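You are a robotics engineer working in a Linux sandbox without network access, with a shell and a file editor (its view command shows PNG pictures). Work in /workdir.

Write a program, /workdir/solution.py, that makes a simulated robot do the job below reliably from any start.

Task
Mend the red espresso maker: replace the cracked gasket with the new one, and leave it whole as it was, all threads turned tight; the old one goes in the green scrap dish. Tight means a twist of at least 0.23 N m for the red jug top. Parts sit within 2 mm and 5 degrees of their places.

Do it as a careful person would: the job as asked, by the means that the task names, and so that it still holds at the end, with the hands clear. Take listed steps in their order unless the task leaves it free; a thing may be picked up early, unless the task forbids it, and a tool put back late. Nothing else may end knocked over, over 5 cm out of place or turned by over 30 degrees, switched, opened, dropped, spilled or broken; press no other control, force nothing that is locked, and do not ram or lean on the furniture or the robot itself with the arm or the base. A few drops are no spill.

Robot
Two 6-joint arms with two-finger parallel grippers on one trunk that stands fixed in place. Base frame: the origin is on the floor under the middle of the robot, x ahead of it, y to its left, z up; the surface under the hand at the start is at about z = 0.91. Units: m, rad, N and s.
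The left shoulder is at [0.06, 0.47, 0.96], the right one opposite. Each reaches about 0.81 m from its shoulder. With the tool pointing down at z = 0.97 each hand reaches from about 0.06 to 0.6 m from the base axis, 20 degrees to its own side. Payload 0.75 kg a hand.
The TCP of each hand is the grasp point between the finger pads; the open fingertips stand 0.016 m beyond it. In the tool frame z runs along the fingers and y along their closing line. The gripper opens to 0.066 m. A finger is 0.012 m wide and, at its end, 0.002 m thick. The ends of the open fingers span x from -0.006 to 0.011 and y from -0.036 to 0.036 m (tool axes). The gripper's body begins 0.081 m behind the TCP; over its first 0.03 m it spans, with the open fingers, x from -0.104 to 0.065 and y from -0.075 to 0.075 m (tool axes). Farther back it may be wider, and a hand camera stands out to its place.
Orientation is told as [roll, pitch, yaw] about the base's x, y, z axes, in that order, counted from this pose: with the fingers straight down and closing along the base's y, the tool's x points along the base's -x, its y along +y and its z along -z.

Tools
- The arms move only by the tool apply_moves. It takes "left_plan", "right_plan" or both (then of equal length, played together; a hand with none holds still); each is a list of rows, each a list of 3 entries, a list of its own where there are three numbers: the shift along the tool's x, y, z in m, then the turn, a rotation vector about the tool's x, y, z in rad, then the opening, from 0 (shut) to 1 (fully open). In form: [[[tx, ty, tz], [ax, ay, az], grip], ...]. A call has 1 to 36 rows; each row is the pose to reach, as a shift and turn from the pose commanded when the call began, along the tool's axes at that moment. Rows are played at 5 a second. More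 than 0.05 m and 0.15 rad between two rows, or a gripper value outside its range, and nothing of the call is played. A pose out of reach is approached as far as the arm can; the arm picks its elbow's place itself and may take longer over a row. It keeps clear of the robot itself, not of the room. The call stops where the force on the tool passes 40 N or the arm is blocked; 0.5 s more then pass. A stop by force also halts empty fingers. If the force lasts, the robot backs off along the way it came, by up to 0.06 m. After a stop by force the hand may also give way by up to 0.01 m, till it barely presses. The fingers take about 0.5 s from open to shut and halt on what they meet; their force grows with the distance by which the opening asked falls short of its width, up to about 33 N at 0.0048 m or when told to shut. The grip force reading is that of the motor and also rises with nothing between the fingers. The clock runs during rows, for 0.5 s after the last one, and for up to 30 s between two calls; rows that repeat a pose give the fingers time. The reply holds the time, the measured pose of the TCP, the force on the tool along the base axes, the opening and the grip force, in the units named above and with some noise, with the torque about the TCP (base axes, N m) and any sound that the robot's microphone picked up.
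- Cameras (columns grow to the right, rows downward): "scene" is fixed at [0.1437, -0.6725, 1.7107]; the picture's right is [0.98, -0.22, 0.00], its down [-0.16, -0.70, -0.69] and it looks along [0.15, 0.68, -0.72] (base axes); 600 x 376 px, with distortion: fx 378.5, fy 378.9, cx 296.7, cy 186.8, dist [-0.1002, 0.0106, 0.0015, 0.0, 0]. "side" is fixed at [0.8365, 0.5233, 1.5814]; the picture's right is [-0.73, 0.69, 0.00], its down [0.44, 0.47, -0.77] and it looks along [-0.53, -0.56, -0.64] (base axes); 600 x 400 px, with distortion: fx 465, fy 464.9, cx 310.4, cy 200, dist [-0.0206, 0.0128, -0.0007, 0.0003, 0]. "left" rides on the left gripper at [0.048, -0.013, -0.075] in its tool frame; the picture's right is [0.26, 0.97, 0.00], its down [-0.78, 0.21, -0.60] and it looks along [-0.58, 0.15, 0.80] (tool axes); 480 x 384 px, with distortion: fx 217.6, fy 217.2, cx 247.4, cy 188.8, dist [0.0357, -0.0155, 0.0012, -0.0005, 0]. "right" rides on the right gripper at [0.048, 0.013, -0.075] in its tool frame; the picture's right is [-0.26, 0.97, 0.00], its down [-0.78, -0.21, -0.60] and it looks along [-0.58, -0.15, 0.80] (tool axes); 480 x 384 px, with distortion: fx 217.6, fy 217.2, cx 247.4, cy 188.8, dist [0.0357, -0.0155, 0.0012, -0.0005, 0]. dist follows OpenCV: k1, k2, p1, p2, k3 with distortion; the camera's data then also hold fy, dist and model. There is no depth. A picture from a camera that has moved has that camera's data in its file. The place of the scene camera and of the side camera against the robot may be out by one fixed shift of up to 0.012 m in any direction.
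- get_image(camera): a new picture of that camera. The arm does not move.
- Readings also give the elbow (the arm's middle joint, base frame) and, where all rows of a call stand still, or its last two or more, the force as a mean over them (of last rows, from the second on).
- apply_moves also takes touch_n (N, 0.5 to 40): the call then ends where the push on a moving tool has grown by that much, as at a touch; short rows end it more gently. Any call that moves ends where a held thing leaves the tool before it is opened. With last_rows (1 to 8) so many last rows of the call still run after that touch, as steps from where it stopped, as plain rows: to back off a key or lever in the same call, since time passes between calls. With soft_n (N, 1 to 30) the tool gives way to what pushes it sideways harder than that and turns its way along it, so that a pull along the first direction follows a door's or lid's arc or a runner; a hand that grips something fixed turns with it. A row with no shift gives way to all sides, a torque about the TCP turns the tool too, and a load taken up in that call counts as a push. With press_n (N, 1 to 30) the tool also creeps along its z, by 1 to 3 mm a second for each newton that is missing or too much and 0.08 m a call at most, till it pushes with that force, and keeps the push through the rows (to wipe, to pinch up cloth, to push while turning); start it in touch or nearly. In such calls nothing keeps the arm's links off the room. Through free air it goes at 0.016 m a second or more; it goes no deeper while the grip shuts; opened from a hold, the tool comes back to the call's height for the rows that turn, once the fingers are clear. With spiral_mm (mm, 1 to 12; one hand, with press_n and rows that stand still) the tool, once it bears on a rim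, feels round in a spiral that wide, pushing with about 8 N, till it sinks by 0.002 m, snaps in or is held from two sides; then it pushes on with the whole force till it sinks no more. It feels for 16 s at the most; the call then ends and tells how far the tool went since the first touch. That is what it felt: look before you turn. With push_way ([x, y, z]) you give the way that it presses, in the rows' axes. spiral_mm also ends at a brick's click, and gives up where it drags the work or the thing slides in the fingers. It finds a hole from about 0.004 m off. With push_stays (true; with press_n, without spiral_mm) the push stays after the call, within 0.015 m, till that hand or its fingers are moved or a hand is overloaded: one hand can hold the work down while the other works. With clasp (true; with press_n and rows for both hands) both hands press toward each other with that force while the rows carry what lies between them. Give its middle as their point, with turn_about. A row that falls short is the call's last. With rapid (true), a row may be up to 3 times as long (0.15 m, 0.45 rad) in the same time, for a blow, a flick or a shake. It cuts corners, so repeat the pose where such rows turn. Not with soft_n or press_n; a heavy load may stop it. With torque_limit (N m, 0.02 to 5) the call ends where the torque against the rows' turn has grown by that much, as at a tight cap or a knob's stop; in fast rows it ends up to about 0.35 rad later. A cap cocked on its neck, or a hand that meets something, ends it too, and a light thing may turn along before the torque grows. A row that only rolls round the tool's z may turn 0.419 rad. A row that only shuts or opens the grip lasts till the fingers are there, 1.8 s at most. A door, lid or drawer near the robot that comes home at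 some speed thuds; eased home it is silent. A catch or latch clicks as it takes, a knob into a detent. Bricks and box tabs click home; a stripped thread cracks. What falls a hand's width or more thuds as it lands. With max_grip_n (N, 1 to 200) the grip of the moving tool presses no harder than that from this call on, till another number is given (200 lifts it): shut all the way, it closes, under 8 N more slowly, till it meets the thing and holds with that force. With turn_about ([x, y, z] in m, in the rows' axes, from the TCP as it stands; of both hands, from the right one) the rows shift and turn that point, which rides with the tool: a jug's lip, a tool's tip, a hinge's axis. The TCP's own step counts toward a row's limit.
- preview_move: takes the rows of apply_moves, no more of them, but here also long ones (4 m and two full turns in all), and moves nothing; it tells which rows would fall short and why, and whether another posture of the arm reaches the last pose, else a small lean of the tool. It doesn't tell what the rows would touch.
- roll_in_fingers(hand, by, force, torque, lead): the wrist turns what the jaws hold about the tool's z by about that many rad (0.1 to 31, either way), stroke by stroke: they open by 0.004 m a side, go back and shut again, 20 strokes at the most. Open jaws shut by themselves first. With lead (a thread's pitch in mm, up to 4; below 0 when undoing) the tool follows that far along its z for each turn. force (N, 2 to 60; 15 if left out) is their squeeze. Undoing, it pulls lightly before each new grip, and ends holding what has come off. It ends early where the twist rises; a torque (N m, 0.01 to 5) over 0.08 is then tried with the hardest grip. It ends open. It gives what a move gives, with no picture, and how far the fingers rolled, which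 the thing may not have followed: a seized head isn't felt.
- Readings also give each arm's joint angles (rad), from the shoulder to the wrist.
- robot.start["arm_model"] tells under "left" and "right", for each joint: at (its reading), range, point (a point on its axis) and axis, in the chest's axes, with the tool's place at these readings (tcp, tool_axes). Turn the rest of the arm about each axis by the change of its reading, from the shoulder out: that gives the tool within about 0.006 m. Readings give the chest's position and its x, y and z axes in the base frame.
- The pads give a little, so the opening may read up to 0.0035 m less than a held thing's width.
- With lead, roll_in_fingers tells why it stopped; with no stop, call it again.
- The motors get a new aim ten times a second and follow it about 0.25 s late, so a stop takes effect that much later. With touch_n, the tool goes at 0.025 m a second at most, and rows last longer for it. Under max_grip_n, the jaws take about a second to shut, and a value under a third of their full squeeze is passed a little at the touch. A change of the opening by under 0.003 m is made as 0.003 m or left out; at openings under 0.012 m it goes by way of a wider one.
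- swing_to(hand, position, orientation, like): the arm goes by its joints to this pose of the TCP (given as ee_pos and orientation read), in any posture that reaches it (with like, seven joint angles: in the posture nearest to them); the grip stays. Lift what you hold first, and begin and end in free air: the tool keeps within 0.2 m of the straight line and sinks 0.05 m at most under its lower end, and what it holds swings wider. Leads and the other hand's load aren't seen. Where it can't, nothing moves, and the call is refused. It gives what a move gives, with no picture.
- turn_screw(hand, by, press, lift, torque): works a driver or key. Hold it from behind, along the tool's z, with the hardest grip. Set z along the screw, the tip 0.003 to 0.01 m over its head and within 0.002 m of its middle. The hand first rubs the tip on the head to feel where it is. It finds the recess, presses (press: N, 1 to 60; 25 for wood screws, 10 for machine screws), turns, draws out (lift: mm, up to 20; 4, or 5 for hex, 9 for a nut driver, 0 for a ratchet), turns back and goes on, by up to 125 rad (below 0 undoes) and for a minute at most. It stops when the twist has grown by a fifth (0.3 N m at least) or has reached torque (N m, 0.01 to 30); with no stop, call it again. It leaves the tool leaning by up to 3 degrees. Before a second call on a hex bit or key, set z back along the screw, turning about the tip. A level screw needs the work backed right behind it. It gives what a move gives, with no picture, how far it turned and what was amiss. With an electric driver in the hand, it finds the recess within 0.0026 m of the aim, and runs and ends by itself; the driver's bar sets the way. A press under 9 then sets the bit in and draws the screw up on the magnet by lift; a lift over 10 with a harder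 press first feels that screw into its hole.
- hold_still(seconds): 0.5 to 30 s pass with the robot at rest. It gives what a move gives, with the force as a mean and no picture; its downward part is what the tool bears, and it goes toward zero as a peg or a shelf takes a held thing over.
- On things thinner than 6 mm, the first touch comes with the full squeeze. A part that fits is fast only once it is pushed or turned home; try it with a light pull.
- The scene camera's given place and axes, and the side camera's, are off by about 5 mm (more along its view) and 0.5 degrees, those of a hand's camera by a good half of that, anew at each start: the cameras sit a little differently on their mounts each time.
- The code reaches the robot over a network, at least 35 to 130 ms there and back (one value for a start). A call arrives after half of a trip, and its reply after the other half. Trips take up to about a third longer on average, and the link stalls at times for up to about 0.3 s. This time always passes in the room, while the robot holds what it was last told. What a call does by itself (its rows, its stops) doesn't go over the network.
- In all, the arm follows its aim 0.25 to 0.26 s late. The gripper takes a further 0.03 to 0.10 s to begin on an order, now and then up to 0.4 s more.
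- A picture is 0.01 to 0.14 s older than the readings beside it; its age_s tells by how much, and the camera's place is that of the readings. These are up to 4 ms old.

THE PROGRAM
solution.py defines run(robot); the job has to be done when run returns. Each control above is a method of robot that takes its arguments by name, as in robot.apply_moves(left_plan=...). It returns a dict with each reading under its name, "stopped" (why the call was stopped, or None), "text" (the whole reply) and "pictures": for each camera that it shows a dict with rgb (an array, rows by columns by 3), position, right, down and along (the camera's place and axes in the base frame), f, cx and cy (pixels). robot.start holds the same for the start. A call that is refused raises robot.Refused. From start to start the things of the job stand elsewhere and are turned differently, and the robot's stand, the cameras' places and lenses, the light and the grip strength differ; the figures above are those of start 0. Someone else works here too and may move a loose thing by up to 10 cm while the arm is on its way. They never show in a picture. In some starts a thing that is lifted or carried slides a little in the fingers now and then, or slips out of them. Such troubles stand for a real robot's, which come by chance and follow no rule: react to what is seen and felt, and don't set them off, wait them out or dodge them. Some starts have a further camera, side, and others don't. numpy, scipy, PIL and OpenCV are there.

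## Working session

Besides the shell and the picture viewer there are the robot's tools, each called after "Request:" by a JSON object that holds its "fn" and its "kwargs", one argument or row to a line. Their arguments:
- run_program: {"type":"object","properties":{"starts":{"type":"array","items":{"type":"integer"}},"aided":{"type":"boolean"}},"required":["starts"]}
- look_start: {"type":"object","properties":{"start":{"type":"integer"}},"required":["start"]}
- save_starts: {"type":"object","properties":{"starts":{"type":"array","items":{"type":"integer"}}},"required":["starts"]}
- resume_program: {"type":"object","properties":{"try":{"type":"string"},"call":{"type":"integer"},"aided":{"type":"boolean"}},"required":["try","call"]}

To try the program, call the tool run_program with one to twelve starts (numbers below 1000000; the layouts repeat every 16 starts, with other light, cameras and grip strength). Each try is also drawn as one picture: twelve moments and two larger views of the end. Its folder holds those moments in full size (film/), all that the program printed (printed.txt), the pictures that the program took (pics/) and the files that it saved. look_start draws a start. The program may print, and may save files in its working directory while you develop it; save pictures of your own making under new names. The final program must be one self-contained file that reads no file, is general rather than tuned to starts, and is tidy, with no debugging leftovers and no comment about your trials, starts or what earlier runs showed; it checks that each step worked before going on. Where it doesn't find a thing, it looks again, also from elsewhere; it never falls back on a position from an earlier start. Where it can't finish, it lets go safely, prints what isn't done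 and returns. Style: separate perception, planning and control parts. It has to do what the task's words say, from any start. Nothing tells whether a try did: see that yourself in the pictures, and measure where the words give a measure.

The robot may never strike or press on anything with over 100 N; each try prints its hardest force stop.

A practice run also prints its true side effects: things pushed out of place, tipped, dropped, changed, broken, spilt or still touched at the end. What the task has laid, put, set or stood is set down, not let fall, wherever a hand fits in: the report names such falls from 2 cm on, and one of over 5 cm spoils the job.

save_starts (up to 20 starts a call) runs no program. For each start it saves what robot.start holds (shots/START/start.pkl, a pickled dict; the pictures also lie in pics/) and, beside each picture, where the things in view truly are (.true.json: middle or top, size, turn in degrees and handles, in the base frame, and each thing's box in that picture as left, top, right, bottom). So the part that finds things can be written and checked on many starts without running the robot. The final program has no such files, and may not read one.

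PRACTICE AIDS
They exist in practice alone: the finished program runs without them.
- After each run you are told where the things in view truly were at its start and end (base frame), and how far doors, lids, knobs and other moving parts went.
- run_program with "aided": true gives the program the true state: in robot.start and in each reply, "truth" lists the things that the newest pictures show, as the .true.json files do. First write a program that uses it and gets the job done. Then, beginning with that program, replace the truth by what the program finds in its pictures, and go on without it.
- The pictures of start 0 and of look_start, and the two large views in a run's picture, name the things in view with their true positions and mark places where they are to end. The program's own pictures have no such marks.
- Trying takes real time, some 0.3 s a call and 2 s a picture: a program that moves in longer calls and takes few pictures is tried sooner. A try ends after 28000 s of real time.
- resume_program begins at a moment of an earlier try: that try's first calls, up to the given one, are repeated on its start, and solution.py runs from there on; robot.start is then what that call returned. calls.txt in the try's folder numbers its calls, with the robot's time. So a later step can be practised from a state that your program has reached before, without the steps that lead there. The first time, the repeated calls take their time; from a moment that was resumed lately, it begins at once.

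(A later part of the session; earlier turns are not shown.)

```bash
cd /workdir; ls; ls runs src dev; cat runs/005_start0/printed.txt | head -150
```

```text
dev
pics
runs
shots
solution.py
src
start0
dev:
base.py
common.py
e1.py
e2.py
e3.py
e4.py
hook.py
kin.py
loc.py
mont.py
t1.py
t2.py
t3.py
t4.py
t5.py
t6.py
t7.py
t8.py

runs:
002_start0
003_start0
004_start0
005_start0

src:
a_geometry.py
b_counter.py
c_things.py
d_arm.py
jug [381.3 120.3 910. ] tilt 0.0 yaw 0.0
swing left n 1 t 1.6 q [ 0.32 -0.21  1.5   0.    1.85  0.02] dq [ 6. 28. -2. -0.  2.  3.] sag [array([13.,  7.]), array([14., 11.])] [ 0.3 -1.1 -0.8] mm [-0.   -0.01 -0.29] deg F [5.4, -2.6, 5.1] T [0.0, 0.11, 0.01] o 0.066 0.0 None
  located True 314 [ 0.9  1.1 -2.8] mm [ 5.8  -3.09  0.83] deg
swing left n 3 t 3.8 q [0.73 0.16 1.06 0.12 1.94 0.05] dq [-4. -2. 21. -3. -6. -2.] sag [array([19.,  7.]), array([19., 11.])] [-0.2  0.4  0.2] mm [-0.08  0.01  0.19] deg F [-5.9, 5.7, -5.4] T [-0.03, -0.13, 0.04] o 0.066 0.0 None
  located True 782 [-3.2 -4.3 -5.3] mm [ 4.16 -4.76  1.26] deg
mount [ 0.5 -3.9  2.8] mm [-0.36  0.01 -0.18] deg
swing right n 5 t 6.4 q [ 0.7  -0.02  1.29  0.    1.87  0.  ] dq [-6. -2. 17.  0.  4.  2.] sag [array([16.,  7.]), array([17., 11.])] [ 0.4 -0.1  1. ] mm [ 0.29 -0.09 -0.12] deg F [-4.8, -3.2, -5.3] T [-0.17, 0.15, -0.04] o 0.066 0.0 None
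  located True 560 [ 2.6 -3.5 10. ] mm [0.43 1.5  2.48] deg
swing right n 7 t 9.1 q [ 1.03  0.5   0.57 -0.02  2.06  0.07] dq [ -4.  -7.  33.   4. -15.  -1.] sag [array([24.,  7.]), array([23., 11.])] [ 0.1 -0.3 -0.1] mm [ 0.19 -0.1  -0.25] deg F [-5.9, -10.7, -8.8] T [0.18, -0.07, 0.03] o 0.066 0.0 None
  located True 1017 [ 6.8 -3.2 10.8] mm [-0.2   1.44  2.76] deg
mount [ 4.3  0.1 -5. ] mm [ 0.11 -0.08  0.01] deg
jug [381.4 123.9 910. ] tilt 0.0 yaw -0.0 1.006328736198323 0.6305970149253731
jug [381.4 123.9 910. ] tilt 0.0 yaw 44.0
errors [ 1.62  0.37 -0.31 -6.32 -0.78  0.28] [-3.6  1.3  0.8]
errors [-0.53 -0.38  0.7   1.51  0.61 -2.42] [7.8 8.2 2.9]
far right n 10 t 16.8 q [ 1.09  0.18  1.93  0.05 -0.13 -0.03] dq [  2.  -2.  -1.  15.  13. -14.] sag [array([21.,  8.]), array([21., 12.])] [-1.2 -1.1 -1.5] mm [-0.47  0.21  0.01] deg F [0.3, 0.8, 3.6] T [-0.16, 0.09, 0.02] o 0.066 0.1 None
  located True 277 surprise [ 1.1 -0.2 -0.5] mm [-0.39 -0.75 -0.56] deg
      truth two-cup boiler [0.379, 0.115, 0.939] -136.0 0 [0.91, 0.968] [0.077, 0.077, 0.058]
      truth red jug top [0.387, 0.123, 1.013] -136.0 0 [0.959, 1.066] [0.117, 0.074, 0.107]
jug [383.  125.3 910.5] tilt 0.0 yaw 44.0 0.9999999999590512 0.7641509433962265
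low right n 12 t 18.9 q [ 1.09  0.38  1.8  -0.06 -0.21  0.09] dq [  6.   0.  13.  19.  16. -19.] sag [array([24.,  8.]), array([23., 12.])] [-1.4  1.7  1.3] mm [-0.19  0.05  0.07] deg F [-2.6, -6.8, 2.0] T [-0.2, 0.08, 0.02] o 0.066 0.0 None
  located True 135 surprise [-1.2  1.6  1. ] mm [0.26 0.21 0.36] deg
      truth two-cup boiler [0.379, 0.115, 0.939] -136.0 0 [0.91, 0.968] [0.077, 0.077, 0.058]
      truth red jug top [0.387, 0.123, 1.013] -136.0 0 [0.959, 1.066] [0.117, 0.074, 0.107]
near right n 14 t 20.7 q [ 1.09  0.45  1.7  -0.05 -0.16  0.07] dq [ 2. -1. 19. -1.  2. -0.] sag [array([25.,  8.]), array([24., 12.])] [-0.5 -0.1  0.6] mm [-0.27 -0.02  0.07] deg F [-4.8, -7.4, -0.3] T [0.17, -0.06, 0.0] o 0.066 0.1 None
False
near right n 24 t 29.0 q [ 1.09  0.45  1.7  -0.03 -0.18  0.05] dq [  5.  45.   8.  40.  -1. -37.] sag [array([25.,  8.]), array([24., 12.])] [-0.8  0.5 -0.1] mm [ 0.17  0.05 -0.14] deg F [2.9, 5.1, -2.3] T [-0.19, 0.11, 0.0] o 0.066 0.1 None
  located True 152 surprise [-0.4 -0.2 -1.3] mm [-0.16  0.22  0.04] deg
      truth two-cup boiler [0.379, 0.115, 0.939] -136.0 0 [0.91, 0.968] [0.077, 0.077, 0.058]
      truth red jug top [0.387, 0.123, 1.013] -136.0 0 [0.959, 1.066] [0.117, 0.074, 0.107]
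jug [382.9 126.2 914.2] tilt 0.0 yaw 44.0 0.9999999998988421 0.6636363636363637
in right n 26 t 31.4 q [ 1.09  0.51  1.59 -0.05 -0.12  0.07] dq [ 3.  7.  9.  1.  3. -3.] sag [array([27.,  8.]), array([25., 12.])] [0.7 2.1 0.5] mm [-0.09 -0.03  0.07] deg F [-3.6, -7.5, -0.5] T [0.23, -0.06, -0.02] o 0.066 0.1 None
False
in right n 36 t 39.5 q [ 1.09  0.51  1.6  -0.06 -0.13  0.08] dq [  0.  26.   8. -24.   0.  19.] sag [array([26.,  8.]), array([25., 12.])] [-0.8  0.2 -0.4] mm [-0.06 -0.09  0.22] deg F [-0.2, 1.4, -2.1] T [0.15, -0.06, -0.03] o 0.066 0.1 None
  located True 128 surprise [-0.4  0.7  1.3] mm [ 0.12 -0.09  0.13] deg
      truth two-cup boiler [0.379, 0.115, 0.939] -136.0 0 [0.91, 0.968] [0.077, 0.077, 0.058]
      truth red jug top [0.387, 0.123, 1.013] -136.0 0 [0.959, 1.066] [0.117, 0.074, 0.107]
jug [382.4 125.2 913.6] tilt 0.0 yaw 44.0 0.9999999999757758 0.6545454545454545
in right n 38 t 41.2 q [ 1.09  0.54  1.54 -0.05 -0.11  0.08] dq [  1.   8.  12. -11.  -2.  12.] sag [array([27.,  8.]), array([25., 12.])] [ 1.1  1.3 -0.6] mm [-0.02  0.01  0.  ] deg F [-3.8, -7.4, 0.5] T [0.16, -0.09, -0.03] o 0.066 0.1 None
False
in right n 48 t 49.5 q [ 1.09  0.53  1.55 -0.08 -0.11  0.1 ] dq [  1.   7.  19. -33.   0.  30.] sag [array([27.,  8.]), array([25., 12.])] [-0.1  0.4  4.5] mm [ 0.31 -0.2   0.2 ] deg F [-3.7, -6.3, 0.2] T [-0.01, 0.02, 0.01] o 0.066 0.1 None
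  located True 141 surprise [ 0.7 -0.3  0.4] mm [-0.03 -0.12  0.01] deg
      truth two-cup boiler [0.379, 0.115, 0.939] -136.0 0 [0.91, 0.968] [0.077, 0.077, 0.058]
      truth red jug top [0.387, 0.123, 1.013] -136.0 0 [0.959, 1.066] [0.117, 0.074, 0.107]
jug [382.1 124.8 913.5] tilt 0.0 yaw 44.0 1.0000000000183646 0.6454545454545455
in right n 50 t 51.3 q [ 1.09  0.56  1.5  -0.02 -0.08  0.04] dq [ -4.   3.  14.  22.   6. -22.] sag [array([27.,  8.]), array([26., 12.])] [ 2.  -0.3  0.4] mm [-0.3   0.03 -0.22] deg F [-4.9, -8.6, 1.4] T [0.13, -0.07, 0.01] o 0.066 0.0 None
True
in right n 51 t 52.1 q [ 1.09  0.56  1.5  -0.05 -0.08  0.08] dq [ -4.  27.  -3.   9.  14. -14.] sag [array([27.,  8.]), array([26., 12.])] [ 0.2  0.3 -0.1] mm [-0.32 -0.01  0.08] deg F [1.9, 6.2, 0.8] T [-0.22, 0.12, 0.01] o 0.066 0.0 None
  located True 131 surprise [-0.5  0.5  0.2] mm [0.03 0.06 0.02] deg
      truth two-cup boiler [0.38, 0.115, 0.939] -136.0 0 [0.91, 0.968] [0.077, 0.077, 0.058]
      truth red jug top [0.388, 0.123, 1.013] -136.0 0 [0.959, 1.066] [0.117, 0.074, 0.107]
jug [382.8 124.7 913.5] tilt 0.0 yaw 44.0 1.0000000000084603 0.6551724137931034
shut right n 54 t 54.8 q [ 1.09  0.56  1.5  -0.08 -0.08  0.09] dq [  0.  27.   8. -16.   5.   9.] sag [array([27.,  8.]), array([26., 12.])] [-0.8  0.6 -0.9] mm [-0.65 -0.    0.3 ] deg F [-3.5, -5.6, -0.2] T [0.18, -0.05, -0.03] o 0.0626 32.7 None
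  located True 129 surprise [ 0.2 -0.   0.4] mm [ 0.05 -0.05 -0.  ] deg
      truth two-cup boiler [0.379, 0.115, 0.939] -136.0 0 [0.91, 0.968] [0.077, 0.077, 0.058]
      truth red jug top [0.387, 0.123, 1.013] -136.0 0 [0.959, 1.067] [0.117, 0.074, 0.107]
above left n 56 t 57.4 q [ 0.79  0.48  0.73  0.11  1.94 -0.51] dq [-3. -5. 29. -1. -6.  7.] sag [array([25.,  7.]), array([23., 11.])] [-0.7  1.5 -0.2] mm [ 0.29 -0.03  0.14] deg F [-7.7, 7.0, -6.2] T [-0.05, 0.05, 0.02] o 0.066 0.0 None
  located True 691 surprise [-0.8 -0.8 -1.6] mm [ 0.05  0.17 -0.06] deg
      truth two-cup boiler [0.379, 0.116, 0.939] -136.0 0 [0.91, 0.968] [0.077, 0.077, 0.058]
      truth red jug top [0.387, 0.123, 1.013] -136.0 0 [0.959, 1.067] [0.117, 0.074, 0.107]
jug [381.  123.7 910. ] tilt 0.0 yaw 44.0 0.9999999972741731 0.9318181818181818
at left n 58 t 59.7 q [ 0.79  0.43  0.92  0.11  1.8  -0.51] dq [ 1. 41.  6. -3.  3. -1.] sag [array([24.,  8.]), array([23., 12.])] [-1.1  1.   0.1] mm [ 0.06  0.03 -0.14] deg F [9.2, -7.5, 5.0] T [0.16, 0.07, -0.01] o 0.033 0.1 None
True
settled left n 65 t 65.5 q [ 0.79  0.44  0.92  0.11  1.8  -0.51] dq [ 2.  8. 15.  0. -5.  1.] sag [array([24.,  8.]), array([23., 12.])] [-0.3  0.2  0.3] mm [-0.11 -0.13 -0.14] deg F [2.9, -2.5, 3.3] T [0.07, 0.13, -0.06] o 0.033 0.0 None
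  located True 480 surprise [-0.3  0.2  0.6] mm [-0.02 -0.1   0.1 ] deg
      truth two-cup boiler [0.379, 0.116, 0.939] -136.0 0 [0.91, 0.968] [0.077, 0.077, 0.058]
      truth red jug top [0.387, 0.124, 1.013] -136.0 0 [0.959, 1.067] [0.117, 0.074, 0.107]
seen left n 66 t 65.5 q [ 0.79  0.44  0.92  0.11  1.8  -0.51] dq [ 2.  8. 15.  0. -5.  1.] sag [array([24.,  8.]), array([23., 12.])] [-0.6  0.3  0.9] mm [-0.13 -0.22 -0.04] deg F [2.9, -2.5, 3.3] T [0.07, 0.13, -0.06] o 0.033 0.0 None
shut left n 68 t 68.1 q [ 0.79  0.44  0.92  0.11  1.8  -0.51] dq [ 0. 24.  8.  0.  0.  0.] sag [array([24.,  8.]), array([23., 12.])] [-1.   0.7 -0.3] mm [ 0.04 -0.07 -0.15] deg F [2.6, -2.3, 0.9] T [0.0, 0.02, 0.01] o 0.0151 33.2 None
  located True 334 surprise [0.6 0.4 0.2] mm [ 0.   -0.07  0.13] deg
      truth two-cup boiler [0.379, 0.116, 0.939] -136.0 0 [0.91, 0.968] [0.077, 0.077, 0.058]
      truth red jug top [0.387, 0.124, 1.013] -136.0 0 [0.959, 1.067] [0.117, 0.074, 0.107]
seen left n 69 t 68.1 q [ 0.79  0.44  0.92  0.11  1.8  -0.51] dq [ 0. 24.  8.  0.  0.  0.] sag [array([24.,  8.]), array([23., 12.])] [-0.4  1.1 -0.1] mm [ 0.04 -0.13 -0.03] deg F [2.6, -2.3, 0.9] T [0.0, 0.02, 0.01] o 0.0151 33.2 None
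turn left n 70 t 69.9 q [ 0.79  0.43  0.92  0.11  1.79 -0.46] dq [ -2.  22.  11.   0.  -5. -11.] sag [array([24.,  8.]), array([23., 12.])]  F [7.8, -7.0, 8.7] T [0.07, 0.16, -0.18] o 0.0151 33.1 None
turn left n 71 t 71.3 q [ 0.79  0.43  0.92  0.11  1.8  -0.4 ] dq [ -2.  22.   9.  -2.   0. -12.] sag [array([24.,  8.]), array([23., 12.])]  F [-2.8, 4.0, 0.5] T [-0.2, -0.06, -0.18] o 0.0151 32.5 None
turn left n 72 t 72.7 q [ 0.79  0.43  0.92  0.11  1.8  -0.35] dq [  0.  22.   9.   0.   0. -14.] sag [array([24.,  8.]), array([23., 12.])]  F [2.6, 0.0, 0.1] T [0.08, 0.11, -0.22] o 0.015 32.8 None
  located True 330 surprise [ 0.2  0.1 -0.2] mm [ 0.02  0.12 -0.03] deg
      truth two-cup boiler [0.379, 0.116, 0.939] -136.0 0 [0.91, 0.969] [0.077, 0.077, 0.058]
      truth red jug top [0.387, 0.124, 1.013] -136.0 0 [0.959, 1.067] [0.117, 0.074, 0.107]
turn left n 74 t 74.6 q [ 0.79  0.43  0.92  0.11  1.8  -0.28] dq [  0.  22.   8.   0.   5. -11.] sag [array([24.,  8.]), array([23., 12.])]  F [0.7, -0.5, 0.1] T [0.13, 0.09, -0.14] o 0.015 33.0 None
turn left n 75 t 76.0 q [ 0.79  0.43  0.92  0.11  1.79 -0.22] dq [  0.  22.   8.   0.  -2. -10.] sag [array([24.,  8.]), array([23., 12.])]  F [4.4, -4.3, 2.8] T [0.12, 0.12, -0.13] o 0.0151 33.4 None
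turn left n 76 t 77.4 q [ 0.79  0.43  0.92  0.11  1.8  -0.17] dq [  0.  22.   8.  -2.   2. -15.] sag [array([24.,  8.]), array([23., 12.])]  F [-3.7, 3.9, -0.6] T [-0.15, -0.08, -0.16] o 0.0151 33.3 None
  located True 291 surprise [ 0.1 -0.5  0.4] mm [-0.1  -0.04 -0.01] deg
      truth two-cup boiler [0.379, 0.117, 0.94] -135.0 0 [0.91, 0.969] [0.077, 0.077, 0.058]
      truth red jug top [0.387, 0.124, 1.014] -135.0 0 [0.96, 1.068] [0.117, 0.074, 0.107]
turn left n 78 t 79.3 q [ 0.79  0.43  0.92  0.11  1.8  -0.11] dq [  0.  22.   8.   0.   2. -20.] sag [array([24.,  8.]), array([23., 12.])]  F [5.0, -3.6, 2.7] T [0.16, 0.03, -0.14] o 0.0151 33.4 None
turn left n 79 t 80.7 q [ 0.79  0.43  0.92  0.11  1.8  -0.04] dq [  0.  22.   8.   0.   3. -12.] sag [array([24.,  8.]), array([23., 12.])]  F [-5.0, 5.6, -2.4] T [-0.17, -0.09, -0.21] o 0.015 32.7 None
turn left n 80 t 82.1 q [0.79 0.43 0.92 0.11 1.8  0.01] dq [  0.  22.   6.   2.   2. -15.] sag [array([24.,  8.]), array([23., 12.])]  F [-1.9, 1.6, -0.3] T [0.03, -0.08, -0.13] o 0.015 33.4 None
  located True 259 surprise [ 0.1  0.6 -0.5] mm [ 0.15  0.01 -0.  ] deg
      truth two-cup boiler [0.379, 0.117, 0.94] -135.0 1 [0.91, 0.969] [0.077, 0.077, 0.058]
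      truth red jug top [0.387, 0.124, 1.014] -135.0 1 [0.96, 1.068] [0.117, 0.074, 0.107]
turn left n 82 t 84.0 q [0.79 0.43 0.92 0.11 1.8  0.08] dq [ 0. 22.  6.  0.  5. -8.] sag [array([24.,  8.]), array([23., 12.])]  F [-3.4, 4.3, -0.3] T [0.02, 0.02, -0.14] o 0.015 33.0 None
turn left n 83 t 85.3 q [0.79 0.43 0.92 0.11 1.8  0.13] dq [  0.  22.   6.   0.   0. -13.] sag [array([24.,  8.]), array([23., 12.])]  F [3.6, -3.3, 0.1] T [0.11, 0.14, -0.17] o 0.0151 33.1 None
turn left n 84 t 86.7 q [0.79 0.43 0.92 0.11 1.8  0.19] dq [  0.  22.   6.   0.   3. -13.] sag [array([24.,  8.]), array([23., 12.])]  F [0.1, 0.3, 0.2] T [-0.11, 0.01, -0.18] o 0.0151 33.1 None
  located True 256 surprise [-0.1 -0.2 -0. ] mm [-0.07 -0.03 -0.07] deg
      truth two-cup boiler [0.379, 0.116, 0.94] -135.0 1 [0.91, 0.969] [0.077, 0.077, 0.058]
      truth red jug top [0.387, 0.124, 1.014] -135.0 1 [0.96, 1.068] [0.117, 0.074, 0.107]
  located True 127 surprise [ 0.1 -0.3 -0.5] mm [-0.07  0.09 -0.05] deg
      truth two-cup boiler [0.379, 0.116, 0.94] -135.0 1 [0.91, 0.969] [0.077, 0.077, 0.058]
      truth red jug top [0.387, 0.124, 1.014] -135.0 1 [0.96, 1.068] [0.117, 0.074, 0.107]
```

```bash
cd /workdir; cat src/a_geometry.py src/b_counter.py
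```

```text
import math

import cv2
import numpy as np
from scipy.ndimage import map_coordinates
from scipy.optimize import least_squares
from scipy.spatial.transform import Rotation

HANDS = ("left", "right")
UP = np.array([0.0, 0.0, 1.0])
COUNTER = 0.91
FULL_OPENING = 0.066
TOOL_DOWN = np.diag([-1.0, 1.0, -1.0])


class Trouble(Exception):
    """A step did not work and could not be made good."""


# ----------------------------------------------------------------------------
# Geometry
# ----------------------------------------------------------------------------

def turn(vector):
    return cv2.Rodrigues(np.asarray(vector, float))[0]


def turn_of(matrix):
    return Rotation.from_matrix(matrix).as_rotvec()


def squared_up(matrix):
    u, _, vt = np.linalg.svd(matrix)
    return u @ vt


def unit(vector):
    return vector / np.maximum(np.linalg.norm(vector, axis=-1, keepdims=True), 1e-12)


def norm(vector):
    return float(np.linalg.norm(vector))


def wrapped(angle):
    return (angle + math.pi) % (2 * math.pi) - math.pi


def heading(angle):
    return np.array([math.cos(angle), math.sin(angle), 0.0])


def bearing(vector):
    return math.atan2(vector[1], vector[0])


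def tool_axes(roll, pitch, yaw):
    return Rotation.from_euler("xyz", [roll, pitch, yaw]).as_matrix() @ TOOL_DOWN


def circle(radius, height, count=72):
    angle = np.linspace(0, 2 * math.pi, count, endpoint=False)
    return np.c_[radius * np.cos(angle), radius * np.sin(angle), np.full(count, height)]


def disc(radius):
    return cv2.getStructuringElement(cv2.MORPH_ELLIPSE, (2 * radius + 1, 2 * radius + 1))


class Pose:
    """A place p and axes R (as columns)."""

    def __init__(self, p, R=None):
        self.p = np.array(p, float)
        self.R = np.eye(3) if R is None else np.array(R, float)

    def __matmul__(self, other):
        return Pose(self.p + self.R @ other.p, self.R @ other.R)

    def inverse(self):
        return Pose(-self.R.T @ self.p, self.R.T)

    def outward(self, points):
        return np.asarray(points) @ self.R.T + self.p

    def inward(self, points):
        return (np.asarray(points) - self.p) @ self.R

    def shifted(self, shift):
        return Pose(self.p + shift, self.R)

    def nudged(self, step):
        return Pose(self.p + step[:3], turn(step[3:]) @ self.R)

    def step_to(self, other):
        return np.r_[other.p - self.p, turn_of(other.R @ self.R.T)]

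    def swung(self, centre, vector):
        r = turn(vector)
        return Pose(centre + r @ (self.p - centre), r @ self.R)

    @property
    def yaw(self):
        return bearing(self.R[:, 0])

    @property
    def tilt(self):
        return math.acos(min(1.0, self.R[2, 2]))


def upright(x, y, height=0.0, yaw=0.0):
    return Pose([x, y, COUNTER + height], turn(UP * yaw))


# ----------------------------------------------------------------------------
# Perception: pictures, and where they were taken from
# ----------------------------------------------------------------------------

MAP_ORIGIN = np.array([0.22, -0.50])
MAP_SHAPE = (1140, 660)
MAP_STEP = 0.001
MAP_X, MAP_Y = np.meshgrid((MAP_ORIGIN[0] + MAP_STEP * np.arange(MAP_SHAPE[1])).astype(np.float32),
                           (MAP_ORIGIN[1] + MAP_STEP * np.arange(MAP_SHAPE[0])).astype(np.float32))


class View:
    """A picture with its lens and the best known pose of its camera."""

    def __init__(self, camera, picture):
        self.camera = camera
        self.rgb = np.asarray(picture["rgb"])[..., :3]
        self.height, self.width = self.rgb.shape[:2]
        self.focal = (float(picture["f"]), float(picture.get("fy", picture["f"])))
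        self.centre = (float(picture["cx"]), float(picture["cy"]))
        self.distortion = [float(k) for k in picture.get("dist", [0] * 5)]
        self.told = Pose(picture["position"],
                         squared_up(np.array([picture["right"], picture["down"], picture["along"]]).T))
        self.pose = self.told
        self.located = False
        self.smooth = cv2.GaussianBlur(self.rgb.astype(np.float32), (0, 0), 0.6)
        self.light = self.smooth.mean(2)
        self.level, self.tint = self._counter_colour()
        self.colour = self.smooth / (self.level * np.exp(self.tint))

    def _counter_colour(self):
        """Brightness and colour cast, taken from the bare counter."""
        spots = np.stack([MAP_X[200:1050:4, 80:430:4], MAP_Y[200:1050:4, 80:430:4]], -1).reshape(-1, 2)
        spots = np.c_[spots, np.full(len(spots), COUNTER)]
        pixels = self.project(spots)[self.shows(spots)].astype(int)
        rgb = self.smooth[pixels[:, 1], pixels[:, 0]] if len(pixels) > 50 else self.smooth[::4, ::4].reshape(-1, 3)
        light = rgb.mean(1) + 1
        cast = np.log((rgb + 1) / light[:, None])
        bare = (light > 0.6 * np.percentile(light, 85)) & (np.abs(cast).max(1) < 0.3)
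        if bare.sum() < 20:
            bare[:] = True
        return float(np.median(light[bare])), np.median(cast[bare], 0).astype(np.float32)

    def pixels(self, local):
        depth = np.maximum(local[..., 2], 1e-4)
        x = np.clip(local[..., 0] / depth, -1.7, 1.7)
        y = np.clip(local[..., 1] / depth, -1.7, 1.7)
        k1, k2, p1, p2, k3 = self.distortion
        r2 = x * x + y * y
        gain = 1 + r2 * (k1 + r2 * (k2 + r2 * k3))
        u = x * gain + 2 * p1 * x * y + p2 * (r2 + 2 * x * x)
        v = y * gain + p1 * (r2 + 2 * y * y) + 2 * p2 * x * y
        return np.stack([u * self.focal[0] + self.centre[0], v * self.focal[1] + self.centre[1]], -1)

    def project(self, points):
        return self.pixels(self.pose.inward(points))

    def inside(self, pixels, margin=2):
        return ((pixels[..., 0] > margin) & (pixels[..., 0] < self.width - 1 - margin)
                & (pixels[..., 1] > margin) & (pixels[..., 1] < self.height - 1 - margin))

    def shows(self, points):
        local = self.pose.inward(points)
        return (np.hypot(local[..., 0], local[..., 1]) < 1.6 * local[..., 2]) & self.inside(self.pixels(local))

    def rays(self, pixels):
        pixels = np.asarray(pixels, float)
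        lens = np.array([[self.focal[0], 0, self.centre[0]], [0, self.focal[1], self.centre[1]], [0, 0, 1]])
        flat = cv2.undistortPoints(pixels.reshape(-1, 1, 2), lens, np.array(self.distortion)).reshape(pixels.shape)
        return np.concatenate([flat, np.ones(flat.shape[:-1] + (1,))], -1) @ self.pose.R.T

    def at_height(self, pixels, height):
        rays = self.rays(pixels)
        return self.pose.p + rays * ((COUNTER + height - self.pose.p[2]) / rays[..., 2:])

    def sample(self, image, points):
        pixels = self.project(points)
        return map_coordinates(image, [pixels[..., 1], pixels[..., 0]], order=1, mode="nearest")

    def bare_counter(self):
        """Mask of what has the counter's colour, its small speckles included."""
        colour = cv2.GaussianBlur(self.colour, (0, 0), 0.8) + 0.06
        light = colour.mean(2)
        tinted = np.abs(np.log(colour / light[..., None])).max(2) > 0.17
        dark = light < 0.5
        large = cv2.morphologyEx((tinted | dark).astype(np.uint8), cv2.MORPH_OPEN, disc(5))
        bright = cv2.morphologyEx((tinted & ~dark).astype(np.uint8), cv2.MORPH_OPEN, disc(1))
        return ((cv2.dilate(large, disc(3)) | cv2.dilate(bright, disc(2))) == 0).astype(np.uint8)

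    def speckles(self, blur=1.0):
        """The counter's pattern as seen from straight above: pattern, where it is valid, size of a pixel there."""
        p, R = self.pose.p.astype(np.float32), self.pose.R.astype(np.float32)
        x, y, drop = MAP_X - p[0], MAP_Y - p[1], np.float32(max(p[2] - COUNTER, 0.005))
        local = np.stack([x * R[0, k] + y * R[1, k] - drop * R[2, k] for k in range(3)], -1)
        pixels = self.pixels(local)
        u, v = np.ascontiguousarray(pixels[..., 0]), np.ascontiguousarray(pixels[..., 1])
        depth = np.maximum(local[..., 2], 1e-3)
        size = np.sqrt(depth ** 3 / drop) / self.focal[0] * ((x * x + y * y) / drop ** 2 + 1) ** 0.125
        valid = (self.inside(pixels) & (np.hypot(local[..., 0], local[..., 1]) < 1.6 * local[..., 2]) & (size < 0.006)
                 & (cv2.remap(self.bare_counter(), u, v, cv2.INTER_NEAREST) > 0)).astype(np.float32)
        grey = cv2.remap(np.log(self.light + 0.1 * self.level), u, v, cv2.INTER_CUBIC)
        ground = cv2.GaussianBlur(grey * valid, (0, 0), 6) / (cv2.GaussianBlur(valid, (0, 0), 6) + 1e-3)
        return cv2.GaussianBlur((grey - ground) * valid, (0, 0), blur) * valid, valid, size


def match_speckles(known, seen, reach, half=16, stride=16, least=0.55):
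    """Finds patches of one top view in another; gives their places on the counter in both."""
    side, rim = 2 * half + 1, half + reach
    usable = ((cv2.blur(seen[1], (side, side)) > 0.85) & (cv2.blur(known[1], (side, side)) > 0.6)
              & (cv2.blur(seen[0] ** 2, (side, side)) > 0.015 ** 2))
    pairs = []
    for y, x in np.argwhere(usable[rim:-rim:stride, rim:-rim:stride]) * stride + rim:
        score = cv2.matchTemplate(known[0][y - rim:y + rim + 1, x - rim:x + rim + 1],
                                  seen[0][y - half:y + half + 1, x - half:x + half + 1], cv2.TM_CCOEFF_NORMED)
        _, best, _, (i, j) = cv2.minMaxLoc(score)
        if best > least and 0 < i < 2 * reach and 0 < j < 2 * reach:
            dx = 0.5 * (score[j, i + 1] - score[j, i - 1]) / (2 * best - score[j, i + 1] - score[j, i - 1] + 1e-9)
            dy = 0.5 * (score[j + 1, i] - score[j - 1, i]) / (2 * best - score[j + 1, i] - score[j - 1, i] + 1e-9)
            pairs.append((x + i - reach + dx, y + j - reach + dy, x, y))
    pairs = np.array(pairs).reshape(-1, 4)
    return MAP_ORIGIN + MAP_STEP * pairs[:, :2], MAP_ORIGIN + MAP_STEP * pairs[:, 2:]


def consistent(first, second, tolerance):
    """Keeps the matches that fit one plane."""
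    if len(first) >= 10:
        found, keep = cv2.findHomography(second * 1000, first * 1000, cv2.RANSAC, tolerance * 1000, maxIters=3000)
        if found is not None and keep.sum() >= 10:
            return first[keep.ravel() > 0], second[keep.ravel() > 0]
    return first[:0], second[:0]


def on_counter(places):
    return np.c_[places, np.full(len(places), COUNTER)]


def counter_hits(pose, local_rays):
    rays = local_rays @ pose.R.T
    return pose.p[:2] + rays[:, :2] * ((COUNTER - pose.p[2]) / rays[:, 2:])


class CounterMap:
    """A picture of the counter's speckles, made in this run, against which each camera is located."""

    WIDE = ((45, 22, 0.004, 1.5), (10, 18, 0.002, 1.2), (4, 16, 0.0012, 1.0))
    NARROW = ((12, 16, 0.002, 1.0), (4, 14, 0.001, 0.8))

    def __init__(self):
        self.views = []
        self._clear()

    def _clear(self):
        self.total = np.zeros(MAP_SHAPE, np.float32)
        self.weight = np.zeros(MAP_SHAPE, np.float32)

    def _paint(self, view):
        pattern, valid, size = view.speckles(0.7)
        weight = cv2.erode(valid, disc(2)) / (np.maximum(size, 0.0009) * 1000) ** 4
        self.total += pattern * weight
        self.weight += weight
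        self.picture = (self.total / (self.weight + 1e-9), (self.weight > 0).astype(np.float32))

    def _repaint(self):
        self._clear()
        for view in self.views:
            self._paint(view)

    def add(self, view):
        view.located = True
        self.views.append(view)
        self._paint(view)

    def locate(self, view, wide=False):
        """Corrects the view's pose; tells whether that worked."""
        guess = view.pose
        for stages in ([self.WIDE] if wide else [self.NARROW, self.WIDE]):
            for reach, half, tolerance, blur in stages:
                known, seen = match_speckles(self.picture, view.speckles(blur), reach, half, half - 2)
                tried = len(known)
                known, seen = consistent(known, seen, tolerance)
                if not len(known):
                    break
                rays = view.pose.inward(on_counter(seen))
                fit = least_squares(
                    lambda step: np.r_[(counter_hits(guess.nudged(step), rays) - known).ravel() / (0.4 * tolerance),
                                       step / np.repeat([0.015, 0.06], 3)],
                    guess.step_to(view.pose), loss="soft_l1", x_scale=np.repeat([0.01, 0.03], 3))
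                view.pose = guess.nudged(fit.x)
            view.matches = len(known)
            if len(known) >= max(25, 0.45 * tried) and norm(view.pose.p - guess.p) < 0.05:
                view.located = True
                return True
            view.pose = guess
        return False

    def adjust(self):
        """Adjusts the poses of all the map's views together, which also levels the map."""
        views = self.views
        tops = [view.speckles() for view in views]
        links = []
        for i in range(len(views)):
            for j in range(i):
                first, second = consistent(*match_speckles(tops[i], tops[j], 5, 16, 24, 0.6), 0.0012)
                if len(first):
                    column, row = ((second - MAP_ORIGIN) / MAP_STEP).round().astype(int).T
                    spread = 0.0001 + 0.15 * np.hypot(tops[i][2][row, column], tops[j][2][row, column])
                    links.append((i, j, views[i].pose.inward(on_counter(first)),
                                  views[j].pose.inward(on_counter(second)), spread[:, None]))
        trust = np.array([np.repeat([0.012, 0.06] if view.camera in HANDS else [0.008, 0.01], 3) for view in views])

        def misfit(steps):
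            steps = steps.reshape(-1, 6)
            poses = [view.told.nudged(step) for view, step in zip(views, steps)]
            parts = [(steps / trust).ravel()]
            for i, j, first, second, spread in links:
                size = ((poses[i].p[2] + poses[j].p[2] - 2 * COUNTER)
                        / (views[i].pose.p[2] + views[j].pose.p[2] - 2 * COUNTER))
                parts.append(((counter_hits(poses[i], first) - counter_hits(poses[j], second)) / spread / size).ravel())
            return np.concatenate(parts)

        fit = least_squares(misfit, np.concatenate([view.told.step_to(view.pose) for view in views]),
                            loss="soft_l1", x_scale=np.tile(np.repeat([0.01, 0.03], 3), len(views)), max_nfev=12)
        for view, step in zip(views, fit.x.reshape(-1, 6)):
            view.pose = view.told.nudged(step)
        self._repaint()

    def rescale(self, centre, factor):
        for view in self.views:
            view.pose = Pose(centre + factor * (view.pose.p - centre), view.pose.R)
        self._repaint()


def strongest_fall(image, pixels, normals, reach, gap=1.0):
    """Along each normal, the place where the image falls most: offset, size of the fall, values before and after."""
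    offsets = np.arange(-reach - gap, reach + gap + 0.01, 0.25)
    line = pixels[:, None] + offsets[None, :, None] * normals[:, None]
    values = map_coordinates(image, [line[..., 1], line[..., 0]], order=1, mode="nearest")
    span = int(round(8 * gap))
    fall = values[:, :-span] - values[:, span:]
    offsets = offsets[span // 2:-span // 2]
    best = (fall * (1 - 0.4 * (offsets / reach) ** 2)).argmax(1)
    rows = np.arange(len(pixels))
    peak = fall[rows, best]
    weight = np.maximum(fall - 0.6 * peak[:, None], 0) * (np.abs(offsets - offsets[best][:, None]) < 1.6)
    found = (weight * offsets).sum(1) / (weight.sum(1) + 1e-9)
    return found, peak, values[rows, best], values[rows, best + span]


# Straight edges of a finger in tool axes, y counted outward from its tip's inner face: from, to, samples.
FINGER_EDGES = (((0.00937, 0.00045, 0.01717), (0.01621, 0.01637, -0.018), np.linspace(0.08, 1, 16)),
                ((-0.00052, 0.0, 0.01604), (0.00937, 0.00045, 0.01717), np.linspace(0.2, 0.8, 5)),
                ((-0.02361, 0.00634, -0.048), (-0.00052, 0.0, 0.01604), np.linspace(0, 0.93, 16)))


def fit_mount(nominal, views):
    """The hand camera's true pose in tool axes, from the fingers' outlines in its own pictures."""
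    def outline(view):
        points, ways, sides = [], [], []
        for side in (-1, 1):
            for first, last, shares in FINGER_EDGES:
                first, last = ((np.array(end) + [0, view.opening / 2, 0]) * [1, side, 1] for end in (first, last))
                points += [first + share * (last - first) for share in shares]
                ways += [unit(last - first)] * len(shares)
                sides += [side] * len(shares)
        return np.array(points), np.array(ways), np.array(sides)[:, None]

    step = np.zeros(6)
    for reach in (25, 25, 12, 6, 4, 3):
        mount, marks = nominal.nudged(step), []
        for view in views:
            points, ways, sides = outline(view)
            pixels = view.pixels(mount.inward(points))
            along = unit(view.pixels(mount.inward(points + 1e-4 * ways)) - pixels)
            normals = np.c_[along[:, 1], -along[:, 0]] * sides
            light = view.colour.max(2)
            offset = strongest_fall(-np.log(light + 0.15), pixels, normals, reach)[0]
            pixels = pixels + offset[:, None] * normals
            offset, _, inner, outer = strongest_fall(-light, pixels, normals, 1.5)
            good = view.inside(pixels, 3) & (outer < 1.5 * inner - 0.08)
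            marks.append((view, points[good], (pixels + offset[:, None] * normals)[good], normals[good]))

        def misfit(step):
            mount = nominal.nudged(step)
            parts = [((view.pixels(mount.inward(points)) - pixels) * normals).sum(1) / 0.5
                     for view, points, pixels, normals in marks]
            return np.concatenate(parts + [step / np.repeat([0.003, 0.004], 3)])

        fit = least_squares(misfit, step, loss="cauchy", f_scale=max(1.5, reach / 4), x_scale=0.003)
        step = fit.x
    good = int((np.abs(fit.fun[:-6]) < 1.5).sum())
    return nominal.nudged(step) if good >= 30 * len(views) else None
```

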